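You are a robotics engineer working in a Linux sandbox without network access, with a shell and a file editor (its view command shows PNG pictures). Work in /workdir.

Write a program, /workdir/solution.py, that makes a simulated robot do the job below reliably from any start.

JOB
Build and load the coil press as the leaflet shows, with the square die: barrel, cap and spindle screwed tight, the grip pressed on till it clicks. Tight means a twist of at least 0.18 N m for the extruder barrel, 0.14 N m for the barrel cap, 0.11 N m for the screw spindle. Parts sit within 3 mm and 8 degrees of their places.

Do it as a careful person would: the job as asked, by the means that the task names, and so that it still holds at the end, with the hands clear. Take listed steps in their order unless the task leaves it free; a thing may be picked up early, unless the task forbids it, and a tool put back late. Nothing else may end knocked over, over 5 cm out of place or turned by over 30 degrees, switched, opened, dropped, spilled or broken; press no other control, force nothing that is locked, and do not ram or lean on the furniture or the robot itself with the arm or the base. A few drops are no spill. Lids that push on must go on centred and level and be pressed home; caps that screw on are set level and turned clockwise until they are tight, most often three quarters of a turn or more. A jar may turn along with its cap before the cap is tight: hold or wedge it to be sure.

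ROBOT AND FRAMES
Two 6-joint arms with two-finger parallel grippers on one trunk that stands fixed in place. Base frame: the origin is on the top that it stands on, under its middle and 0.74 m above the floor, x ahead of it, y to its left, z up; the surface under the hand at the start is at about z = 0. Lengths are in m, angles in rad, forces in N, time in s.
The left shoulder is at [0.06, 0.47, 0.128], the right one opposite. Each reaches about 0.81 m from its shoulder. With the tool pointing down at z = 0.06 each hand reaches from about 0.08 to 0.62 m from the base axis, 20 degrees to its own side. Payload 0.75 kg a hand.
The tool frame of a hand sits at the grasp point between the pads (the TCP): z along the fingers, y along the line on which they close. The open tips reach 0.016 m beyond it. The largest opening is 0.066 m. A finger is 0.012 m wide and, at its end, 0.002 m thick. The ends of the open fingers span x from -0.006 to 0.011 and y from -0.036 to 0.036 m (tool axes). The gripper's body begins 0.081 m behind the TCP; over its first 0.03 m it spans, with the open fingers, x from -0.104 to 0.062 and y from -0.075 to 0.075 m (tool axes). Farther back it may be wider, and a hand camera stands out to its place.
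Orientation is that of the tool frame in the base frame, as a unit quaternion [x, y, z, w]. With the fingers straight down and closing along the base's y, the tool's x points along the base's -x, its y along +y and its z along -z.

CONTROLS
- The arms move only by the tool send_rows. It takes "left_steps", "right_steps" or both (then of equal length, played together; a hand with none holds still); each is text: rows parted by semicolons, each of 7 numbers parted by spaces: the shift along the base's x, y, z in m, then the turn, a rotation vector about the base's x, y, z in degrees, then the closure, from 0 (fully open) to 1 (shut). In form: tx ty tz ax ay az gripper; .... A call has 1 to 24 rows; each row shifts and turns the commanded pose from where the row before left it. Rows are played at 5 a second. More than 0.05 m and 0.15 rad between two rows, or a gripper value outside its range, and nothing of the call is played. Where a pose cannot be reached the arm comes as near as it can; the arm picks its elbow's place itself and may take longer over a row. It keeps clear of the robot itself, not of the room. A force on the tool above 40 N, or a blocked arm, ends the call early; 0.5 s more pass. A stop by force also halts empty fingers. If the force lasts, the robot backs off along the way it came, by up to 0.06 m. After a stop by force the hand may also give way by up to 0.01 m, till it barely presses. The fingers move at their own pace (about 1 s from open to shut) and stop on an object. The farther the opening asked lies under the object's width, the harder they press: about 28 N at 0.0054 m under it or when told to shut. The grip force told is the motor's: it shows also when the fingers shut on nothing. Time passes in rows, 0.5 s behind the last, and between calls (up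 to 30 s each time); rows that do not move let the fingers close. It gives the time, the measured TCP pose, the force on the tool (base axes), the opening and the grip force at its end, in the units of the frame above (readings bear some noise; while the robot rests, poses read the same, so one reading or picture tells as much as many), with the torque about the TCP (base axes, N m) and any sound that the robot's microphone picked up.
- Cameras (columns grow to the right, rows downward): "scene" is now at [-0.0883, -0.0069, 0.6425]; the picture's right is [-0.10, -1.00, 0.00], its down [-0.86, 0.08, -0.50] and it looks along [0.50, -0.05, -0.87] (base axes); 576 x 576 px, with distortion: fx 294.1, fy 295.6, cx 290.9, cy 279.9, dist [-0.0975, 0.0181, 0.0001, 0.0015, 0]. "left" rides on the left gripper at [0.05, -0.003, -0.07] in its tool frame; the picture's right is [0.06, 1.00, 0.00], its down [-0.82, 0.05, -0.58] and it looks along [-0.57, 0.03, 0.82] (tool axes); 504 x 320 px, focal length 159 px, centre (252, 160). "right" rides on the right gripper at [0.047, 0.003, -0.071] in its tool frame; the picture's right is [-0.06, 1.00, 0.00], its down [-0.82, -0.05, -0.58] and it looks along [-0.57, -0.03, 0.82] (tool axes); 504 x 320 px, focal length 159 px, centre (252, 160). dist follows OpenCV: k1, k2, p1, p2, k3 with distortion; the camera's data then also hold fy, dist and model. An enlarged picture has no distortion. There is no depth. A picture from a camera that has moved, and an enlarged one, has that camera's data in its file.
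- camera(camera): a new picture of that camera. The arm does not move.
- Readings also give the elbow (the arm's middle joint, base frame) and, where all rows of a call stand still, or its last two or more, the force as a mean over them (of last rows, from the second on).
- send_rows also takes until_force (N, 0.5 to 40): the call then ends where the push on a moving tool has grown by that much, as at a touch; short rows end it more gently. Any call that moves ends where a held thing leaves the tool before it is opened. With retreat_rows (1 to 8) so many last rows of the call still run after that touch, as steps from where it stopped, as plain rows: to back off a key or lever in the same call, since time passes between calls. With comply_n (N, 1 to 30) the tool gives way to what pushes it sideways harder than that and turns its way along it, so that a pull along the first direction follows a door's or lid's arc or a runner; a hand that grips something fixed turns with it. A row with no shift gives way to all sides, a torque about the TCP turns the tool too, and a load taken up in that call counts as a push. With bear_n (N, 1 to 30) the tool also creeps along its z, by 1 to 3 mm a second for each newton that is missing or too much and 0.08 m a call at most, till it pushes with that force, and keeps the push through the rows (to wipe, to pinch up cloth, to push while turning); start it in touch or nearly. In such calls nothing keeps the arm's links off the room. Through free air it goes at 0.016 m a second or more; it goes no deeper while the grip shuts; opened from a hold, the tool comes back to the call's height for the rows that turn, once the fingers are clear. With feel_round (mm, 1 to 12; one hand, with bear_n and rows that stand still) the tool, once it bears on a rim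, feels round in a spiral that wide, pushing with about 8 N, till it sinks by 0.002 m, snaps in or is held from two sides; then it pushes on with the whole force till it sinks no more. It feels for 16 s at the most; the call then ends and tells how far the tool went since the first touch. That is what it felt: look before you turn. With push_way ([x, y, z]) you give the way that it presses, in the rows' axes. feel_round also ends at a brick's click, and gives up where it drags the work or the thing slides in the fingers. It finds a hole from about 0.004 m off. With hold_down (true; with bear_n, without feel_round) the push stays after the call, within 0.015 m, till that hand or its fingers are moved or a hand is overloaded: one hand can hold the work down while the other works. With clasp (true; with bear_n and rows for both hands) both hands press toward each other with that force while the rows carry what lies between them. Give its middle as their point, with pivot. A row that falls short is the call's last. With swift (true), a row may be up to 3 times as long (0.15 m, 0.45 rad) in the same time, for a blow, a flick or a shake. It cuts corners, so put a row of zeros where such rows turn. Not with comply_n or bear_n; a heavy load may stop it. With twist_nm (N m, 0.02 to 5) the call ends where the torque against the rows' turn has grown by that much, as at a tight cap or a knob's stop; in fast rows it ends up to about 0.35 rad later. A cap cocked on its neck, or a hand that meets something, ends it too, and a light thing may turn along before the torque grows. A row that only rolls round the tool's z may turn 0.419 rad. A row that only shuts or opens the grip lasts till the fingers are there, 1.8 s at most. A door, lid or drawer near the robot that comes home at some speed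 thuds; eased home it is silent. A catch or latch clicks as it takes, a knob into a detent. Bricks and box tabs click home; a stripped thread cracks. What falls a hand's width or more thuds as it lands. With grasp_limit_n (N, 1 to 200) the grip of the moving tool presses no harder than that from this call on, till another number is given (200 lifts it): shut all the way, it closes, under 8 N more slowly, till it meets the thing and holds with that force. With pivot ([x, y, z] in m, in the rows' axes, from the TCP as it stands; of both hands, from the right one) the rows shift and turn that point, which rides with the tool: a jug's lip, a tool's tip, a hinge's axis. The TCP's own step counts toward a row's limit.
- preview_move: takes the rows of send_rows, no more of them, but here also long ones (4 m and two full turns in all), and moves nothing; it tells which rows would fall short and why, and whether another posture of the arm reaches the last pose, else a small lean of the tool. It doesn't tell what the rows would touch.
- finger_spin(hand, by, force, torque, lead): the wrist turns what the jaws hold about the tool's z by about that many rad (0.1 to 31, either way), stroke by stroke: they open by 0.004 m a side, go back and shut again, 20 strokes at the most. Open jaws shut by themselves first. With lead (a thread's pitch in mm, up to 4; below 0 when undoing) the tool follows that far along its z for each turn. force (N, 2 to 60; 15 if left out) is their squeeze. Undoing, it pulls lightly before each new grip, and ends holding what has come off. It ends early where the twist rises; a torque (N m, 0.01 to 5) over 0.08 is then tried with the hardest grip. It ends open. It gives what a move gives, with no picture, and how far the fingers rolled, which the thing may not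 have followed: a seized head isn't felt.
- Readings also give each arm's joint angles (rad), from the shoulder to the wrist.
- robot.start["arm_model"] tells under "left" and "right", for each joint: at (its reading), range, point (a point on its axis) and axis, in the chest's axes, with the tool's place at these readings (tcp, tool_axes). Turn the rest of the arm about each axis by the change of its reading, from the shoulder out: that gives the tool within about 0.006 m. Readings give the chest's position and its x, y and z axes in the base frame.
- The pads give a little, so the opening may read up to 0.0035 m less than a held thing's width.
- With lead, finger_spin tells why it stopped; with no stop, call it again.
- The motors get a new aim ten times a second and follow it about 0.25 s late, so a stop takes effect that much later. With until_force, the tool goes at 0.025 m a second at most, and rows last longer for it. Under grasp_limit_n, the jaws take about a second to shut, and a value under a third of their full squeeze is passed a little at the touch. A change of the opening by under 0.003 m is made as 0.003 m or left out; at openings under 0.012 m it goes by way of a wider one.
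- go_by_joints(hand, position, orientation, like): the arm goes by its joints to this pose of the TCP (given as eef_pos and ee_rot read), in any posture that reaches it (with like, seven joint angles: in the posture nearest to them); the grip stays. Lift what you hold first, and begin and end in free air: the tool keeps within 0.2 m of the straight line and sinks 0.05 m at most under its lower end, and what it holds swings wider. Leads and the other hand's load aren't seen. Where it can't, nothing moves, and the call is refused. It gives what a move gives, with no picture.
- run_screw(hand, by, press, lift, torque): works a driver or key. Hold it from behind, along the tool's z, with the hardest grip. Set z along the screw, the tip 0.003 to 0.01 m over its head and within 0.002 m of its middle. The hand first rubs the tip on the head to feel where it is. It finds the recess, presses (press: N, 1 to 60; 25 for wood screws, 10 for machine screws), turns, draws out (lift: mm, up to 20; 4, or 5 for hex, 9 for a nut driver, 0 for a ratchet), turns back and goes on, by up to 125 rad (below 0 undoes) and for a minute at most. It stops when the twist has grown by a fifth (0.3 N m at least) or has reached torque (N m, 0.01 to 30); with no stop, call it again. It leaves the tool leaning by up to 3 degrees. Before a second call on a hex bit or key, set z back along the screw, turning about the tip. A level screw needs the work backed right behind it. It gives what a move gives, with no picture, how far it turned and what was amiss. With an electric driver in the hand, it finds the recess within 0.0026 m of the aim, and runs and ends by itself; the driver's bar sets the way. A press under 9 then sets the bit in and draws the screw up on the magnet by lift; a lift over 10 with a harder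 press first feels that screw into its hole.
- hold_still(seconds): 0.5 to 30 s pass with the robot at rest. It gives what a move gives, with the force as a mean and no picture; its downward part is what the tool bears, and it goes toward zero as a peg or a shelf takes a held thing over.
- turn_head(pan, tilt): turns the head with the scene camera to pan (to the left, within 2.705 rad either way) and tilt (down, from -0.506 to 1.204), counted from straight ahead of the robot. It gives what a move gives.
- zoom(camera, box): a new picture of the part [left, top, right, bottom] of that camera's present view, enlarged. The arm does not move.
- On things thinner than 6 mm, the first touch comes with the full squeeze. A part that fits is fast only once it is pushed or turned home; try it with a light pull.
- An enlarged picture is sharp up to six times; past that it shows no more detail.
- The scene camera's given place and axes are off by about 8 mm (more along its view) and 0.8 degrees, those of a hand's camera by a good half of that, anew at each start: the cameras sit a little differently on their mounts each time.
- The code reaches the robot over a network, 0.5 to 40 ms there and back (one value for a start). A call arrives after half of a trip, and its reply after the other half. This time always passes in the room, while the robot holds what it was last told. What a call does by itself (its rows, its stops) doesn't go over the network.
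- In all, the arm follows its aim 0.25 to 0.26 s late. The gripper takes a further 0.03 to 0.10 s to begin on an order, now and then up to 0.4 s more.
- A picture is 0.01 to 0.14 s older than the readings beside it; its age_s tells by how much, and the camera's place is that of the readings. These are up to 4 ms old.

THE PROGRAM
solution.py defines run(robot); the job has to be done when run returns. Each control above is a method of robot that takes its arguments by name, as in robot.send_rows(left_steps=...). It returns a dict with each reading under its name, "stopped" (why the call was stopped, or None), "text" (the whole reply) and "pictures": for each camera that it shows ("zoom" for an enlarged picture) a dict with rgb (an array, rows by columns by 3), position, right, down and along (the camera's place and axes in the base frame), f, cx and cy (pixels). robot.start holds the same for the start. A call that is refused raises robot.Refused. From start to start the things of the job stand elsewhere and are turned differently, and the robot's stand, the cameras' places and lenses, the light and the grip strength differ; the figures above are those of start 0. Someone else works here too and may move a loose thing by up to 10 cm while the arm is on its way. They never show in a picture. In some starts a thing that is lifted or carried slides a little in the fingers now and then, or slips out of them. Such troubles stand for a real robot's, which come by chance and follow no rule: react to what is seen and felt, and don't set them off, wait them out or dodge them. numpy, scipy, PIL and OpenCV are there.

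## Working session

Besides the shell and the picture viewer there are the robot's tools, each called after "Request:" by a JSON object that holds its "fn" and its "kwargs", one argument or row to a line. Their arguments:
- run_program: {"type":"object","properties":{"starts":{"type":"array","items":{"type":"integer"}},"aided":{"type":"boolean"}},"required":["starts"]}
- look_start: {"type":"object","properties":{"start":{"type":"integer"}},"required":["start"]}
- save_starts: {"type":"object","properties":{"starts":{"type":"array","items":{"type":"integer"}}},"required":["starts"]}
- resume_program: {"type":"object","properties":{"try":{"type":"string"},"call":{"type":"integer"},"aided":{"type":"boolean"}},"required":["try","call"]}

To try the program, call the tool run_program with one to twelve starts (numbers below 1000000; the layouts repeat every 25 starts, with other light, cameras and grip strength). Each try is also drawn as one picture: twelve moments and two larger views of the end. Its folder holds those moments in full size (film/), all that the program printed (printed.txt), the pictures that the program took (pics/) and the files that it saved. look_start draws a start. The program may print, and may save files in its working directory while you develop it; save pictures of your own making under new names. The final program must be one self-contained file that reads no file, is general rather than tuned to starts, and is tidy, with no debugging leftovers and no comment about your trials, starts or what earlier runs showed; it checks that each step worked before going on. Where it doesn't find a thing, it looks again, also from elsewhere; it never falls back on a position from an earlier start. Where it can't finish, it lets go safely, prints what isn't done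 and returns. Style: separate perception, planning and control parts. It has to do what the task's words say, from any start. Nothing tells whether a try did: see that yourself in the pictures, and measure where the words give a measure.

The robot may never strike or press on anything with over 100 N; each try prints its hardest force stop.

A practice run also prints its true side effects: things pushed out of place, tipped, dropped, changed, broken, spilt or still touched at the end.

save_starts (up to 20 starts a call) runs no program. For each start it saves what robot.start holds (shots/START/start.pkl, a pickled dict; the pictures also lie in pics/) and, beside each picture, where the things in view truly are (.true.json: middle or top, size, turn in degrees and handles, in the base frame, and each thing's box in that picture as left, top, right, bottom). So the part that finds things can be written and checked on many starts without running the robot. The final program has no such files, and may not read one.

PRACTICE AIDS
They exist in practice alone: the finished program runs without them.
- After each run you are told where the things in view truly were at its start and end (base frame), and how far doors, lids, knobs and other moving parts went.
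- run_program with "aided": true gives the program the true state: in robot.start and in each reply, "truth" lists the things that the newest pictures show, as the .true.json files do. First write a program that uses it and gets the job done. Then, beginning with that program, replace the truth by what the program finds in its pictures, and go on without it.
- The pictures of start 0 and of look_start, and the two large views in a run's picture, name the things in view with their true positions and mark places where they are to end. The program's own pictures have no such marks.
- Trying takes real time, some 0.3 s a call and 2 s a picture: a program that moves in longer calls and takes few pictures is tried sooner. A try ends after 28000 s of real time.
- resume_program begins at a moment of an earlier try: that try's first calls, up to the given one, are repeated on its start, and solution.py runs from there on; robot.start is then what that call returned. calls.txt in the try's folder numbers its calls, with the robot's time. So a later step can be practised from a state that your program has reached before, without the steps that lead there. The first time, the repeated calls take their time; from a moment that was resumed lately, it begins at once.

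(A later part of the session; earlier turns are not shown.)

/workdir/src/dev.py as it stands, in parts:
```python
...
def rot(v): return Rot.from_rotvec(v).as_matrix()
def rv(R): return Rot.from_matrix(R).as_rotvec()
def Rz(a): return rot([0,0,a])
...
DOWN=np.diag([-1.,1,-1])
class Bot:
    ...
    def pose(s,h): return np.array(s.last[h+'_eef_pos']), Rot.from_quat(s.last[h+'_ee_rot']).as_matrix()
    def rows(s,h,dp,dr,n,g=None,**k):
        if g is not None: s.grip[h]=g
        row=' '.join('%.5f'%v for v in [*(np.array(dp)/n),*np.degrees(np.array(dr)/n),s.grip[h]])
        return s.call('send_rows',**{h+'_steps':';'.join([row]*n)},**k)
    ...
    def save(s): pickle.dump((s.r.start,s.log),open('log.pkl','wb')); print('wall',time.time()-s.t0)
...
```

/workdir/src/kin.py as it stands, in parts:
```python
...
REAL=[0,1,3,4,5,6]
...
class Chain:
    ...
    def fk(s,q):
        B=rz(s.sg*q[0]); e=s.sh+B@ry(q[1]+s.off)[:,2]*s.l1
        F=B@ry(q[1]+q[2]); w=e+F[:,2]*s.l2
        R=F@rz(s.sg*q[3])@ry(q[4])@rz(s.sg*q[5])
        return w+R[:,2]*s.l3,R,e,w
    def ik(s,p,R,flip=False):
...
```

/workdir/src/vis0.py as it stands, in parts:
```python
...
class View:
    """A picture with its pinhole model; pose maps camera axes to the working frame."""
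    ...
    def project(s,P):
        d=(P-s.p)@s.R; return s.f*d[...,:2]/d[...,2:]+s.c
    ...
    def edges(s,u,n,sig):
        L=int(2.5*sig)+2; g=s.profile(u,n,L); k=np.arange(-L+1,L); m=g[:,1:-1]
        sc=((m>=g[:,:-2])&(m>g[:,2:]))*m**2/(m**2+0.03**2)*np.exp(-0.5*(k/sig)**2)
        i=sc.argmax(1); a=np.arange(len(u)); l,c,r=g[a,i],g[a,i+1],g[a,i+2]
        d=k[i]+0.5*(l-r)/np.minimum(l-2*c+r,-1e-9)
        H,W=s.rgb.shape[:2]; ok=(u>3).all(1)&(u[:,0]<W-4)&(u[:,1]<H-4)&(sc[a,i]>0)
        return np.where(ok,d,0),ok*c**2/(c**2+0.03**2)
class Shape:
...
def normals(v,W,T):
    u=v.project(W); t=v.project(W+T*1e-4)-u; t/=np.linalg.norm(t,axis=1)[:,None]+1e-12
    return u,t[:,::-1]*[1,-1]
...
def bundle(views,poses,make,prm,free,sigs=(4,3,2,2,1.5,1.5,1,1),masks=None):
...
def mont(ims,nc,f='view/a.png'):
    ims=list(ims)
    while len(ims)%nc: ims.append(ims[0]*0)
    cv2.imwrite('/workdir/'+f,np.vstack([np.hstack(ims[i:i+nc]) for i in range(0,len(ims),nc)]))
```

View /workdir/view/a.png

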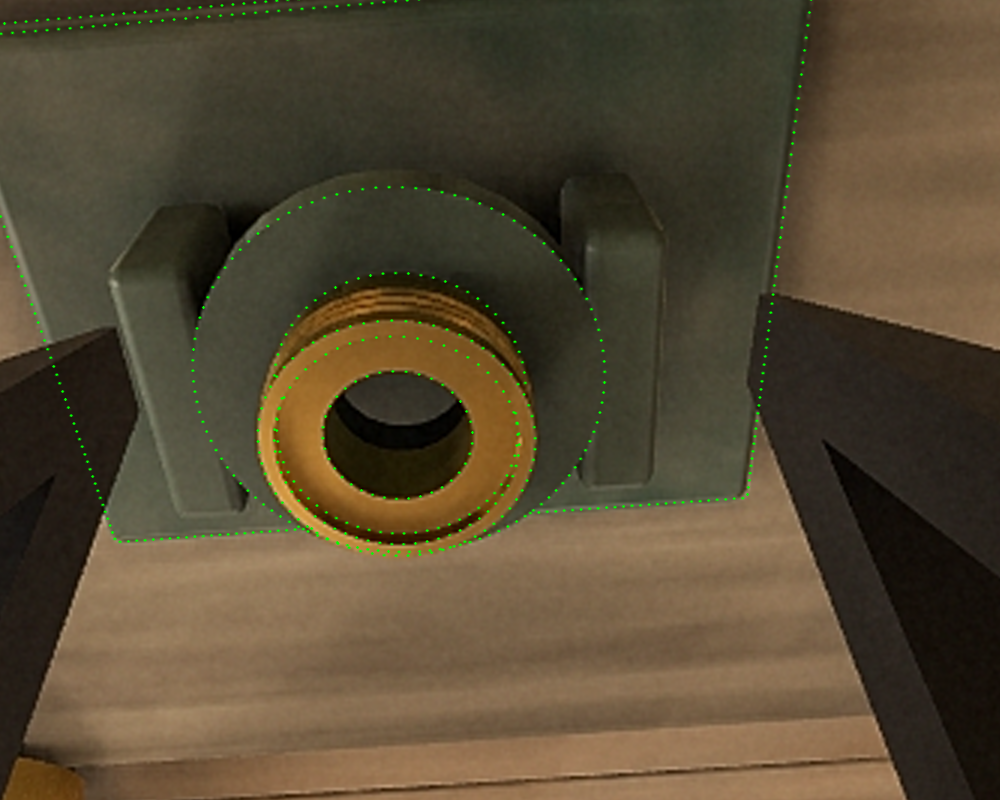

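```bash
cd /workdir && cat > exp/a7.py <<'E'
import sys; sys.path.insert(0,'/workdir/src')
from dev import *; from vis0 import *
from scipy.optimize import least_squares
D=pickle.load(open('runs/007_start8/D.pkl','rb')); st,log=pickle.load(open('runs/007_start8/log.pkl','rb')); c=Chain(st,'right')
rings=[(42,50,12,35),(49,65,12,21.4),(49,68,19.1,21.4)];boxes=[((-75,-55,0),(75,55,13)),((32,-24.5,0),(45.5,24.5,49)),((-45.5,-24.5,0),(-32,24.5,49))]
def make(m):
    g=type('o',(),m); return Shape(rings,[(68,g.rt),(68,g.rr),(g.zb,g.rb),(g.zb,g.rr),(g.fz,35),(g.f0,35),(g.fz,g.r2)],boxes=boxes)
prm=dict(rt=21.6,rr=19.1,zb=65,rb=11.9,fz=50,f0=42,r2=21.5)
E=[(r,View(z)) for t,r,z in D if t in('view','roll')]; V=[v for r,v in E]
poses=pickle.load(open('exp/stand.pkl','rb'))[1]
for it in range(3): prm,poses=bundle(V,poses,make,prm,list(prm)); print(prm)
obs=[]
for (r,v),(R,p) in zip(E,poses):
    q=c.ik(np.array(r['right_eef_pos']),Rot.from_quat(r['right_ee_rot']).as_matrix())
    obs.append((q,v.R.T@(p+R[:,2]*.068-v.p),v.R.T@R[:,2]))
r,v=E[0]; Rt=Rot.from_quat(r['right_ee_rot']).as_matrix(); M0=Rt.T@v.R; m0=np.array([.048,.003,-.071])
def res(x,show=False):
    M=rot([x[0],x[1],0])@M0; m=m0+x[2:5]; o=[]
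    for q,P,a in obs:
        d=np.r_[x[5:10],0]; p,R=c.fk(q+d)[:2]
        e=np.r_[(p+R@(m+M@P)-[.17,-.025,.08]-x[10:13])*1000,np.degrees(R@M@a)[:2]*2]; o.append(e)
        if show: print(e.round(2))
    return np.r_[np.concatenate(o),x[10:13]*100,x[5:10]*10]
s=least_squares(res,np.zeros(13)); res(s.x,True); x=s.x
print('rot',np.degrees(x[:2]),'m',(m0+x[2:5])*1000,'dq',np.degrees(x[5:10]),'shift',x[10:13]*1000)
pickle.dump((rot([x[0],x[1],0])@M0,m0+x[2:5]),open('exp/mount8.pkl','wb'))
F=[z for t,r,z in D if t=='fing']; Z=[z for t,r,z in D if t=='fingz']
cv2.imwrite('view/a.png',np.vstack([cv2.resize(np.clip(255*(z['rgb'][:,:,::-1]/255.)**0.6,0,255).astype(np.uint8),None,fx=2.5,fy=2.5,interpolation=cv2.INTER_CUBIC)[a:b] for z,a,b in ((F[0],250,800),(Z[0],100,500),(Z[3],100,500))]))
print([(z['f'],z['cx'],z['cy']) for z in (F[0],Z[0])])
E
python3 exp/a7.py
```

```text
{'rt': 21.57, 'rr': 19.13, 'zb': 64.88, 'rb': 11.84, 'fz': 49.98, 'f0': 40.95, 'r2': 21.38}
{'rt': 21.57, 'rr': 19.13, 'zb': 64.88, 'rb': 11.84, 'fz': 49.98, 'f0': 40.95, 'r2': 21.38}
{'rt': 21.57, 'rr': 19.13, 'zb': 64.88, 'rb': 11.84, 'fz': 49.98, 'f0': 40.95, 'r2': 21.38}
[0.54 0.55 0.04 0.65 0.27]
[0.79 0.28 0.04 0.4  0.04]
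[ 0.64 -0.08  0.07  0.28  0.37]
[ 0.47 -0.32 -0.11  0.36  0.05]
[ 0.49 -0.79  0.03  0.28  0.45]
[ 0.11 -0.67  0.1  -0.05  0.76]
[-0.53 -0.59 -0.23  0.45  0.23]
[-0.84 -0.37 -0.1   0.42  0.34]
[-0.61 -0.14 -0.17  0.51  0.49]
[ 0.01  1.65 -0.29  0.5  -0.35]
[ 1.49 -0.37  0.25  0.2   0.63]
[-1.79 -0.03  0.15  0.97 -0.01]
[-0.09 -0.41 -0.19 -3.4   0.11]
[-0.47  0.13  0.61 -3.35 -0.38]
[-0.13 -1.06 -0.1   0.03 -1.91]
[-0.78  1.32 -0.01 -0.59  0.39]
[ 0.7   0.94 -0.09  2.    0.02]
rot [ 0.1312 -0.0487] m [ 49.0769   4.4803 -75.153 ] dq [ 0.6803  0.3897 -0.2687  0.3926 -1.7781] shift [ 0.8514  2.3637 -1.2921]
[(158.7, 252.0, 160.0), (476.0, 252.0, 194.9)]
```

View /workdir/view/a.png

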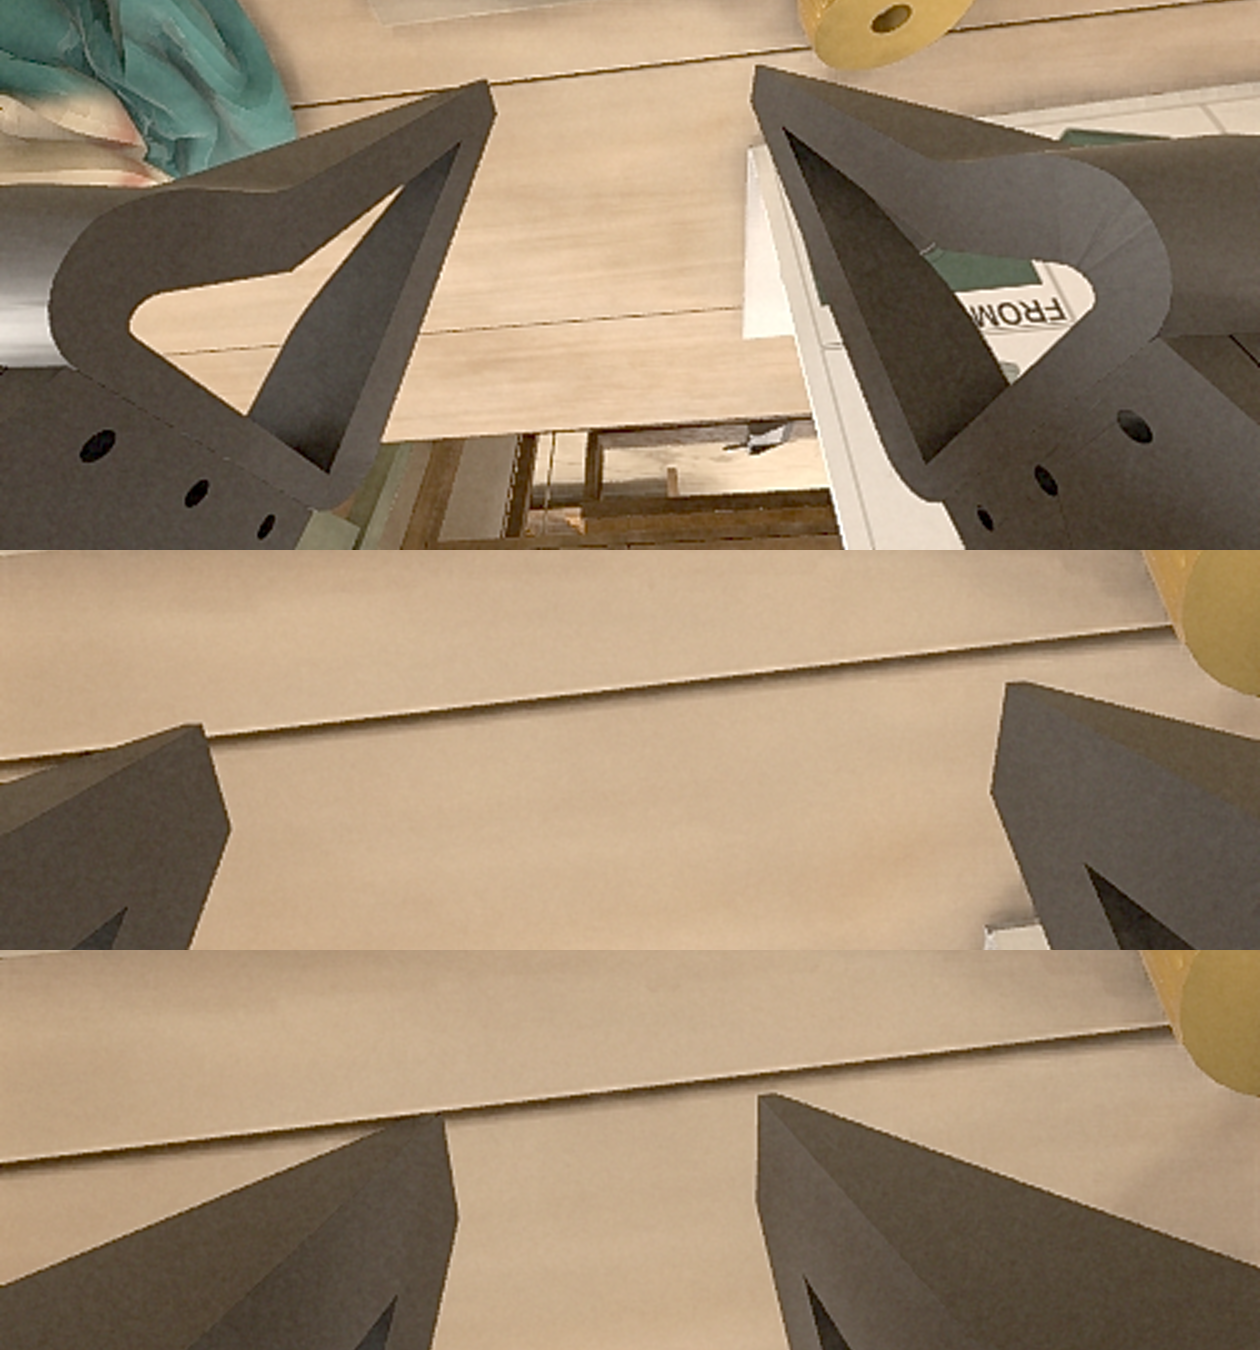

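```bash
cd /workdir && cat >> exp/a7.py <<'E'
print('---- roll only')
def res2(x):
    M=rot([x[0],x[1],0])@M0; m=m0+[x[2],x[3],-.004]; o=[]
    for q,P,a in obs[:9]:
        p,R=c.fk(q)[:2]; o.append(np.r_[(p+R@(m+M@P)-x[4:7])*1000,np.degrees((R@M@a)[:2]-x[7:9])*2])
    return np.concatenate(o)
s=least_squares(res2,np.r_[0,0,0,0,.17,-.025,.08,0,0]); x=s.x; print(np.degrees(x[:2]),(m0[:2]+x[2:4])*1000,res2(x).reshape(-1,5).std(0))
M=rot([x[0],x[1],0])@M0; m=m0+[x[2],x[3],-.004]
ops=[r['right_opening'] for t,r,z in D if t=='fing']
z2=lambda X,Y,y0:(X/2.5-.5,(Y-y0+100)/2.5-.5); f2=lambda X,Y:(X/2.5-.5,(Y+250)/2.5-.5)
pts=[(0,-1,Z[0],ops[0],z2(202,724,550)),(1,-1,Z[0],ops[0],z2(231,829,550)),(0,1,Z[0],ops[0],z2(1006,683,550)),(1,1,Z[0],ops[0],z2(990,792,550)),
(0,-1,Z[3],ops[3],z2(441,1113,950)),(1,-1,Z[3],ops[3],z2(458,1218,950)),(0,1,Z[3],ops[3],z2(759,1095,950)),(1,1,Z[3],ops[3],z2(756,1200,950)),
(2,-1,Z[0],ops[0],z2(188,724,550)),(2,1,Z[0],ops[0],z2(1026,682,550)),
(3,-1,F[0],ops[0],f2(460,142)),(3,1,F[0],ops[0],f2(784,127)),(4,-1,F[0],ops[0],f2(329,473)),(4,1,F[0],ops[0],f2(926,464))]
def r3(x):
    Rr=Rz(x[0]); o=[]
    for k,sd,z,op,u in pts:
        P=x[2+3*k:5+3*k].copy(); P[1]=sd*(P[1]+op/2)+x[1]; o.append(View(z,Rr@M,Rr@m).project(P)-u)
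    return np.r_[np.concatenate(o),x[[3,6,9,12,15]]*1]
s=least_squares(r3,np.r_[0,0,[.006,0,.016,-.006,0,.016,.006,.002,.016,0,.003,0,0,.003,-.04]]); print(np.degrees(s.x[0]),s.x[1]*1000,s.x[2:].reshape(-1,3)*1000,r3(s.x).std())
pickle.dump((Rz(s.x[0])@M,Rz(s.x[0])@m),open('exp/mount8.pkl','wb'))
E
python3 exp/a7.py | sed -n '/roll only/,$p'
```

```text
---- roll only
[0.0967 0.0335] [48.8383  5.1212] [0.1448 0.0782 0.0886 0.1383 0.1933]
-0.1829959793757909 0.008425248303809038 [[  8.5068   0.1252  16.1143]
 [ -1.1045  -0.0909  15.5591]
 [  6.4013   3.3624  20.9705]
 [  2.1577   2.3375  -2.4182]
 [-15.6245   6.5478 -56.2925]] 0.2584368652445238
```

```bash
cd /workdir && cat > exp/a8.py <<'E'
import sys; sys.path.insert(0,'/workdir/src')
from dev import *; from vis0 import *
from scipy.optimize import least_squares
D=pickle.load(open('runs/007_start8/D.pkl','rb')); M,m=pickle.load(open('exp/mount8.pkl','rb'))
E=[(r['right_opening'],View(z,M,m)) for t,r,z in D if t in('fing','fingz') and r['right_opening']>0.01]
print([e[0] for e in E])
def lines(x,op):
    x=x/1000; T1=[x[0],x[1],x[2]]; T2=[x[3],x[4],x[5]]; C=[x[6],x[7],-.04]; A0=[x[8],x[9],x[2]]; A1=[x[10],x[11],-.015]
    L=np.array([[T1,T2],[T2,C],[A0,A1],[T1,A0]]); L[:,:,1]+=op/2
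    return np.vstack([L,L*[1,-1,1]])
def pts(x,op):
    L=lines(x,op); P=[];T=[]
    for (a,b),n in zip(L,[12,40,30,3]*2):
        k=np.linspace(.1,.9,n) if n>3 else np.linspace(.4,.6,n); P.append(a+k[:,None]*(b-a)); T.append(np.tile((b-a)/np.linalg.norm(b-a),(n,1)))
    return np.vstack(P),np.vstack(T)
x=np.array([8.5,0,16,-1.1,0,15.6,-17,1,8.5,1.5,16,18.])
for sig in (12,10,8,6,4,3,2,1.5,1,1):
    obs=[]
    for op,v in E:
        P,T=pts(x,op); u,n=normals(v,P,T); d,w=v.edges(u,n,sig); obs.append((u+n*d[:,None],n,w))
    f=lambda y:np.r_[np.concatenate([((v.project(pts(y,op)[0])-u)*n).sum(1)*w for (op,v),(u,n,w) in zip(E,obs)]),(y-x)*0.3]
    s=least_squares(f,x,loss='cauchy',f_scale=sig/2); x=s.x
print(x,np.median(np.abs(s.fun[np.abs(s.fun)>0])))
ims=[]
for op,v in (E[0],E[1],E[6],E[7]):
    im=cv2.resize(v.rgb[:,:,::-1],None,fx=1.5,fy=1.5)
    for u in v.project(pts(x,op)[0]): cv2.circle(im,tuple(int(a) for a in ((u+.5)*1.5-.5)*16),12,(0,255,0),-1,cv2.LINE_AA,4)
    ims.append(im)
mont(ims,2)
E
python3 exp/a8.py
```

```text
[0.066, 0.066, 0.053, 0.053, 0.04, 0.04, 0.026, 0.026, 0.013, 0.013, 0.066, 0.066]
[  8.6047   0.0319  15.9726  -1.2631  -0.1037  15.5844 -20.6519   5.3842   8.6354   1.5984  14.8879  15.3067] 0.10449612058189975
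```

View /workdir/view/a.png

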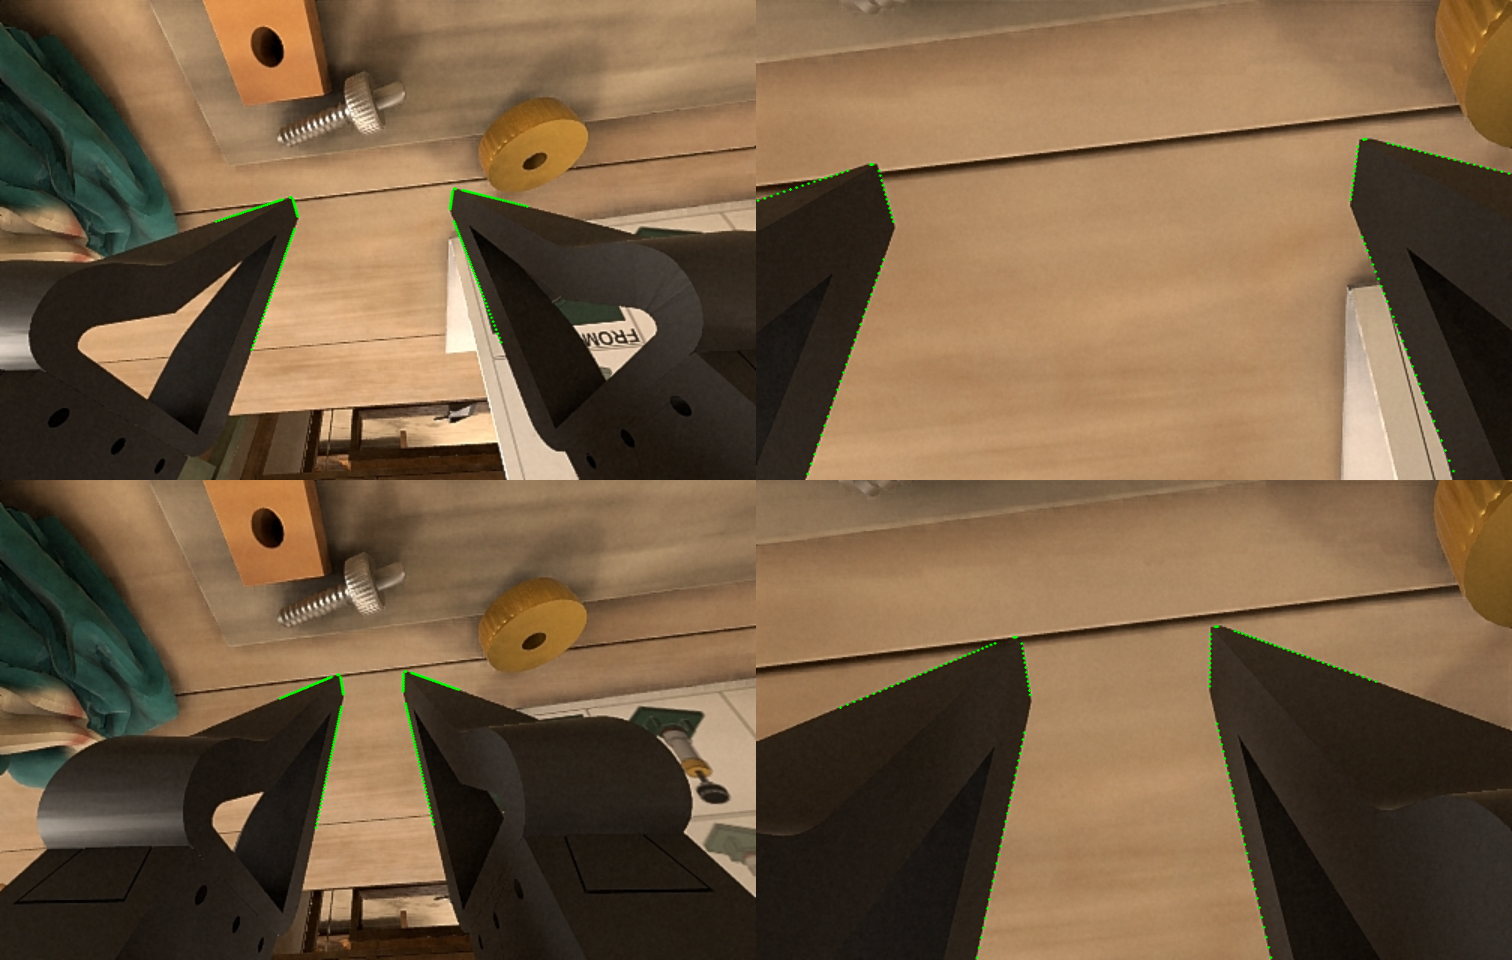

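```bash
cd /workdir
cat > solution.py <<'E'
import sys; sys.path.insert(0,'/workdir/src')
from dev import *
def run(robot):
    b=Bot(robot); D=[]; rng=np.random.default_rng(0)
    try:
        h='right'; c=Chain(robot.start,h)
        pc,_=b.pose(h); Rc=DOWN.copy()
        def to(q,n):
            nonlocal pc,Rc
            p,R=c.fk(q)[:2]; b.rows(h,p-pc,rv(R@Rc.T),n); pc,Rc=p,R; D.append((q.copy(),n,b.last))
        q0=c.ik(np.array([.44,-.2,.19]),Rz(0.5)@DOWN); to(q0,12)
        sc=np.array([.004,.012,.008,.008,.005,.008]); q=q0.copy(); d=np.ones(6)
        for i in range(160):
            d=np.where(rng.random(6)<0.22,-d,d); d=np.where(np.abs(q-q0)>sc*6,-np.sign(q-q0),d)
            q=q+d*sc*rng.random(6)*1.5; to(q,1 if i<80 else 4)
            if i%40==39:
                for k in range(3): to(q,1)
    finally: b.save(); pickle.dump(D,open('D.pkl','wb'))
E
cat > exp/a9.py <<'E'
import sys,glob; sys.path.insert(0,'/workdir/src')
from dev import *
d=sorted(glob.glob('runs/*'))[-1]
D=pickle.load(open(d+'/D.pkl','rb')); st,log=pickle.load(open(d+'/log.pkl','rb')); c=Chain(st,'right')
def fq(r):
    R1=c.fk(np.array(r['right_joint angles'])[REAL])[1]; R2=Rot.from_quat(r['right_ee_rot']).as_matrix()
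    return c.ik(np.array(r['right_eef_pos']),rot(rv(R2@R1.T)*.3)@R1)
QC=np.array([x[0] for x in D]); Q=np.array([fq(x[2]) for x in D]); QJ=np.array([np.array(x[2]['right_joint angles'])[REAL] for x in D]); print((Q-QJ).mean(0)*1000,(Q-QJ).std(0)*1000)
im=np.full((900,1500,3),255,np.uint8)
for j in range(6):
    ox,oy=(j%3)*500+250,(j//3)*450+225; x=QC[:,j]-QC[:,j].mean(); y=(QC-Q)[:,j]; y=y-y.mean(); kx=230/np.abs(x).max(); ky=200/np.abs(y).max()
    P=np.c_[ox+x*kx,oy-y*ky].astype(int)
    for i in range(1,len(P)): cv2.arrowedLine(im,tuple(P[i-1]),tuple(P[i]),(255,0,0) if D[i][1]==1 else (0,0,255),1,cv2.LINE_AA,0,6/max(6,np.linalg.norm(P[i]-P[i-1])))
    cv2.putText(im,'j%d x+-%.0f y+-%.1f mean %.1f'%(j,np.abs(x).max()*1e3,np.abs(y).max()*1e3,(QC-Q)[:,j].mean()*1e3),(ox-240,oy-205),0,0.5,(0,0,0))
cv2.imwrite('view/a.png',im)
E
```

```text
(no output)
```

Request:
{"fn": "run_program", "kwargs": {
  "starts": [1],
  "aided": true
}}

```text
start 1: the program ran to its end; ended at 177 s after 173 calls; force stops 0; side effects: none; picture: runs/008_start1/film.png
truly, at the start (base frame, m): extruder stand middle [0.53, -0.075, 0.046], turned 90.0 degrees; sealing ring middle [0.49, -0.345, 0.023], turned 90.0 degrees; square die middle [0.58, -0.295, 0.023], turned 90.0 degrees; terracotta clay plug middle [0.393, -0.024, 0.024], turned 55.0 degrees; white clay plug middle [0.508, 0.122, 0.024], turned -124.0 degrees; extruder piston middle [0.399, 0.106, 0.022], turned 153.0 degrees; extruder barrel middle [0.399, -0.265, 0.036], turned -172.0 degrees; barrel cap middle [0.667, 0.171, 0.011], turned 81.0 degrees; screw spindle middle [0.618, 0.256, 0.021], turned 129.0 degrees; black hand grip middle [0.49, 0.22, 0.022], turned -23.0 degrees; coil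 press leaflet middle [0.213, -0.087, 0.133], turned 90.0 degrees; coil press ware board middle [0.51, -0.075, 0.02], turned 90.0 degrees; strap die middle [0.58, -0.225, 0.023], turned 90.0 degrees; round die middle [0.58, -0.365, 0.023], turned 90.0 degrees; teal t-shirt middle [0.382, 0.415, 0.035], its own corners (two of the hem, then the upper outer ends) [[0.462, 0.409, 0.002], [0.383, 0.389, 0.001], [0.364, 0.513, 0.001], [0.442, 0.341, 0.003]], the middle of its top edge [0.289, 0.467, 0.002], 18% lying open; blue towel middle [0.322, -0.541, 0.019], its own corners [[0.266, -0.623, 0.001], [0.216, -0.476, 0.002], [0.312, -0.466, 0.029], [0.437, -0.581, 0.001]], 25% lying open
truly, at the end (base frame, m): extruder stand middle [0.53, -0.075, 0.046], turned 90.0 degrees; sealing ring middle [0.49, -0.345, 0.023], turned 90.0 degrees; square die middle [0.58, -0.295, 0.023], turned 90.0 degrees; terracotta clay plug middle [0.393, -0.024, 0.024], turned 55.0 degrees; white clay plug middle [0.508, 0.122, 0.024], turned -124.0 degrees; extruder piston middle [0.399, 0.106, 0.022], turned 153.0 degrees; extruder barrel middle [0.399, -0.265, 0.036], turned -172.0 degrees; barrel cap middle [0.667, 0.171, 0.011], turned 81.0 degrees; screw spindle middle [0.618, 0.256, 0.021], turned 129.0 degrees; black hand grip middle [0.49, 0.22, 0.022], turned -23.0 degrees; strap die middle [0.58, -0.225, 0.023], turned 90.0 degrees; coil press ware board middle [0.51, -0.075, 0.02], turned 90.0 degrees; round die middle [0.58, -0.365, 0.023], turned 90.0 degrees; coil press leaflet middle [0.213, -0.087, 0.133], turned 90.0 degrees; blue towel middle [0.322, -0.541, 0.019], its own corners [[0.266, -0.623, 0.001], [0.216, -0.476, 0.002], [0.312, -0.466, 0.029], [0.437, -0.581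, 0.001]], 25% lying open; teal t-shirt middle [0.382, 0.415, 0.035], its own corners (two of the hem, then the upper outer ends) [[0.462, 0.409, 0.002], [0.383, 0.389, 0.001], [0.364, 0.513, 0.001], [0.442, 0.341, 0.003]], the middle of its top edge [0.289, 0.467, 0.002], 18% lying open
wall 73.0289626121521
```

```bash
cd /workdir && python3 exp/a9.py
```

```text
[-0.2517 -0.2419  0.1676 -0.0636 -0.1935 -0.0214] [0.5765 0.6832 1.4876 0.3015 1.012  0.5565]
```

View /workdir/view/a.png

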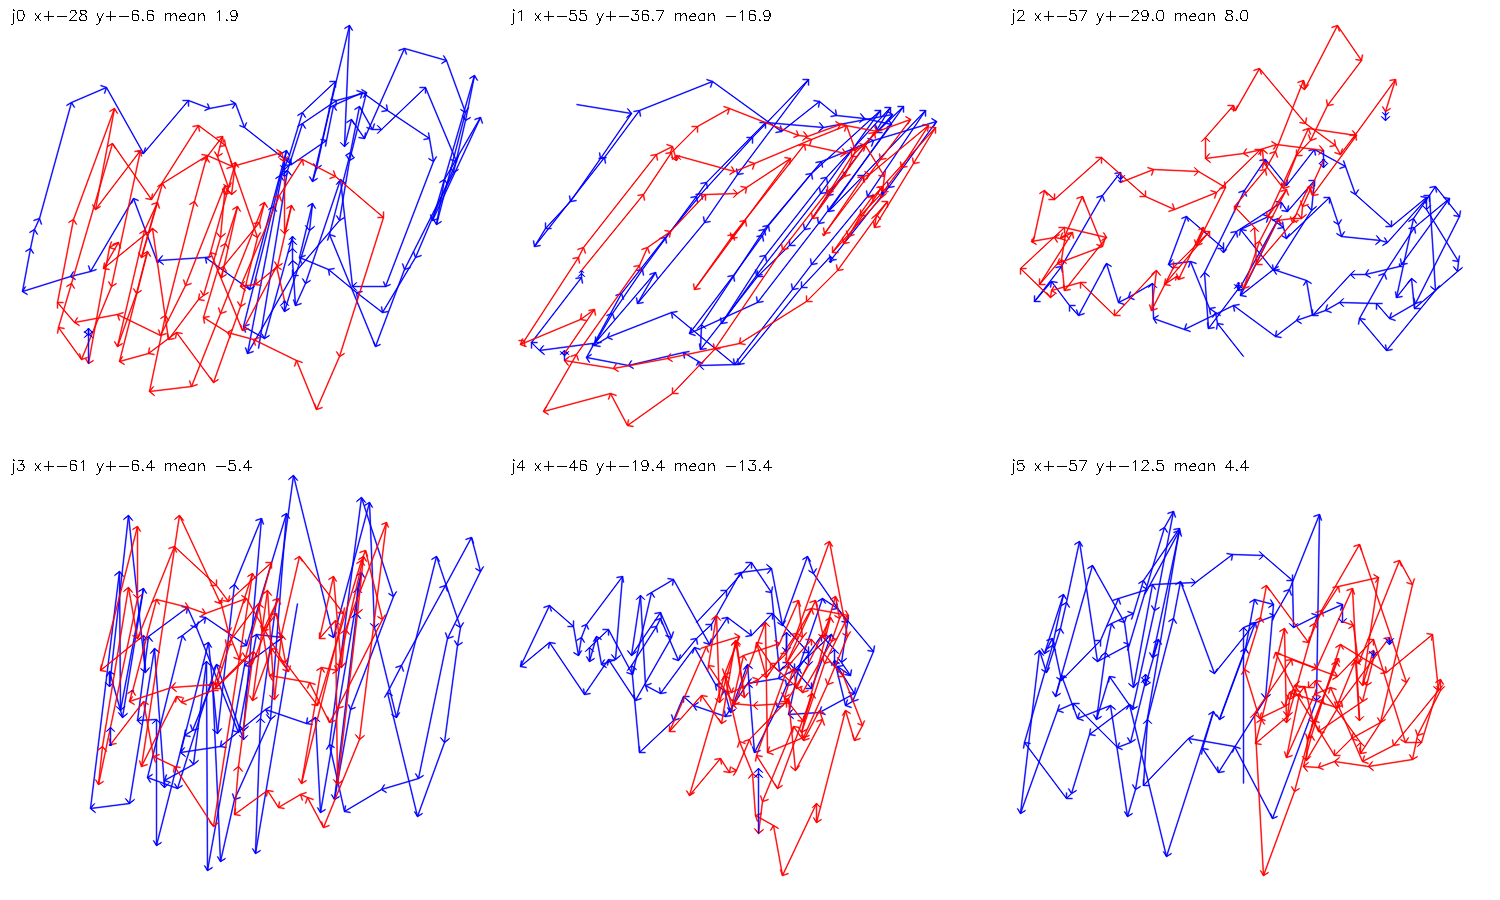

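```bash
cd /workdir && cat >> exp/a9.py <<'E'
from scipy.optimize import least_squares
def sim(x,qc,k):
    b,o,a=x; f=0; out=[]
    for i in range(len(qc)):
        if i: f=np.clip(f+(qc[i]-qc[i-1])*a,-b,b)
        out.append(qc[i]-o-f)
    return np.array(out)
Pq=[]
for j in range(6):
    s=least_squares(lambda x:(sim(x,QC[:,j],0)-QJ[:,j])[8:],[.008,0,1],x_scale=[.01,.01,1],diff_step=1e-2); print(j,s.x*[1000,1000,1],s.fun.std()*1000, np.corrcoef(s.fun[1:],s.fun[:-1])[0,1].round(2)); Pq.append(sim(s.x,QC[:,j],0))
Pq=np.array(Pq).T
e=np.array([np.r_[(c.fk(a)[0]-c.fk(b)[0])*1000,np.degrees(rv(c.fk(a)[1]@c.fk(b)[1].T))] for a,b in zip(Pq,QJ)])[8:]
print(e[:72].std(0),e[80:].std(0),np.diff(e,axis=0).std(0))
print(np.array([(c.fk(b)[0]-x[2]['right_eef_pos'])*1000 for x,b in zip(D,QJ)]).std(0))
for i in range(40,45): print(D[i][2]['right_eef_pos'],D[i][2]['right_joint angles'],D[i][2]['right_elbow'])
for i in range(81,88): print((e[i]).round(1))
E
python3 exp/a9.py
```

```text
[-0.2517 -0.2419  0.1676 -0.0636 -0.1935 -0.0214] [0.5765 0.6832 1.4876 0.3015 1.012  0.5565]
0 [2.6192 1.7142 1.0222] 1.5460522250014586 0.68
1 [ 19.4909 -19.939    0.9565] 4.416365468627925 0.84
2 [6.7717 8.7141 1.0157] 7.301397342959344 0.89
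3 [ 2.1288 -5.3058  0.7024] 1.7856260479956707 0.15
4 [  3.2735 -13.8643   0.7126] 4.836697171199388 0.7
5 [3.4793 4.121  0.7247] 2.8696661962400247 0.43
[0.7236 0.6406 1.2389 0.1499 0.1887 0.1468] [0.7118 0.8712 1.156  0.1722 0.1972 0.1636] [0.6503 0.6261 1.2381 0.1853 0.2113 0.1673]
[0.2173 0.2467 0.3705]
[0.4363, -0.2024, 0.1513] [0.621, 0.463, 0.0, 1.176, -0.007, 1.627, 0.089] [0.2121, -0.3609, 0.37]
[0.4365, -0.2025, 0.1514] [0.621, 0.463, 0.0, 1.176, -0.007, 1.627, 0.089] [0.2121, -0.3609, 0.37]
[0.4366, -0.2025, 0.1516] [0.621, 0.463, 0.0, 1.176, -0.007, 1.627, 0.089] [0.2121, -0.3609, 0.37]
[0.4367, -0.2025, 0.1517] [0.621, 0.461, 0.0, 1.176, -0.007, 1.627, 0.089] [0.2121, -0.3609, 0.37]
[0.4387, -0.2034, 0.1527] [0.62, 0.461, 0.0, 1.175, -0.016, 1.621, 0.089] [0.2122, -0.362, 0.37]
[-0.1  1.2 -0.8 -0.   0.1 -0.1]
[-0.2  0.5 -1.7 -0.3  0.2 -0. ]
[ 0.2  0.9  1.   0.  -0.1  0.1]
[-0.8  0.5  1.4  0.   0.   0.2]
[ 0.3  0.3 -0.1 -0.1 -0.   0.1]
[ 0.3  0.4  0.3  0.1 -0.  -0.2]
[ 0.  -0.1 -0.  -0.   0.  -0.3]
```

```bash
cd /workdir
cat > exp/b1.py <<'E'
import sys,glob,collections; sys.path.insert(0,'/workdir/src')
from dev import *
S=collections.defaultdict(list); tiles=[]
for s in range(28):
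    d=pickle.load(open(f'shots/{s}/start.pkl','rb'))
    for cam in ['scene','left','right']:
        c=d['pictures'][cam]; L=np.log(c['rgb'].astype(np.float32)+4); ch=np.dstack([L[...,0]-L[...,1],L[...,1]-L[...,2],L[...,1]])
        H,W=L.shape[:2]
        v,u=np.mgrid[:H,:W]; ray=((u-c['cx'])/c['f'])[...,None]*c['right']+((v-c['cy'])/c['f'])[...,None]*c['down']+c['along']
        P=c['position']+ray*(-c['position'][2]/np.minimum(ray[...,2:],-1e-3))
        m=(P[...,0]>0)&(P[...,0]<.7)&(np.abs(P[...,1])<.45)&(ch[...,0]>.1)&(ch[...,0]<.5)&(ch[...,1]>.15)&(ch[...,1]<.7)&(ch[...,2]>4.1)
        ref=np.median(ch[m],0); S['ref '+cam].append(ref)
        for t in json.load(open(f'shots/{s}/pics/000_{cam}.true.json'))['things']:
            if 'box' not in t or 'size' not in t or t['size'][0]>.06 or 'ring' in t['name']: continue
            x0,y0,x1,y1=t['box']
            if min(x1-x0,y1-y0)<11: continue
            w,h=(x1-x0)//4,(y1-y0)//4; S[t['name']].append(np.median(ch[y0+h:y1-h,x0+w:x1-w].reshape(-1,3),0)-ref*[1,1,1])
for k,v in S.items(): v=np.array(v); print(k,len(v),*[np.percentile(v[:,i],[5,25,50,75,95]).round(2) for i in range(3)])
E
python3 exp/b1.py
```

```text
ref scene 28 [0.18 0.19 0.21 0.22 0.24] [0.28 0.31 0.33 0.33 0.35] [4.51 4.65 4.73 4.81 4.89]
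terracotta clay plug 65 [0.5  0.52 0.53 0.55 0.58] [0.17 0.19 0.23 0.27 0.3 ] [-1.05 -0.88 -0.7  -0.62 -0.48]
white clay plug 68 [-0.09 -0.08 -0.07 -0.06 -0.03] [-0.12 -0.09 -0.08 -0.06 -0.02] [-0.2   0.07  0.22  0.33  0.43]
extruder piston 46 [-0.57 -0.54 -0.5  -0.45 -0.33] [-0.8  -0.76 -0.74 -0.72 -0.62] [-1.04 -0.71 -0.59 -0.47 -0.39]
extruder barrel 74 [-0.1  -0.06 -0.04 -0.01  0.02] [-0.18 -0.11 -0.07 -0.04  0.03] [-0.58 -0.36 -0.23 -0.15  0.09]
barrel cap 61 [0.07 0.16 0.21 0.23 0.25] [0.29 0.63 0.78 0.86 0.96] [-0.91 -0.66 -0.5  -0.37  0.03]
screw spindle 57 [-0.07 -0.04 -0.02  0.    0.05] [-0.11 -0.05 -0.03  0.01  0.08] [-0.9  -0.62 -0.48 -0.23 -0.04]
black hand grip 54 [-0.09 -0.06 -0.03 -0.01  0.02] [-0.16 -0.1  -0.05 -0.02  0.02] [-1.49 -1.26 -1.09 -0.92 -0.57]
ref left 28 [0.17 0.19 0.21 0.22 0.25] [0.27 0.3  0.31 0.33 0.36] [4.56 4.68 4.72 4.77 4.83]
strap die 33 [-0.03  0.06  0.08  0.1   0.13] [-0.1   0.01  0.05  0.09  0.16] [-2.11 -1.96 -1.81 -1.51 -1.38]
ref right 28 [0.14 0.17 0.18 0.2  0.23] [0.27 0.28 0.3  0.31 0.33] [4.57 4.67 4.74 4.8  4.86]
square die 34 [0.16 0.2  0.22 0.24 0.27] [0.58 0.72 0.78 0.83 0.89] [-0.85 -0.72 -0.59 -0.4  -0.2 ]
round die 26 [-0.07 -0.01 -0.    0.01  0.02] [-0.11 -0.03 -0.01  0.01  0.03] [-0.72 -0.55 -0.44 -0.36  0.07]
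```

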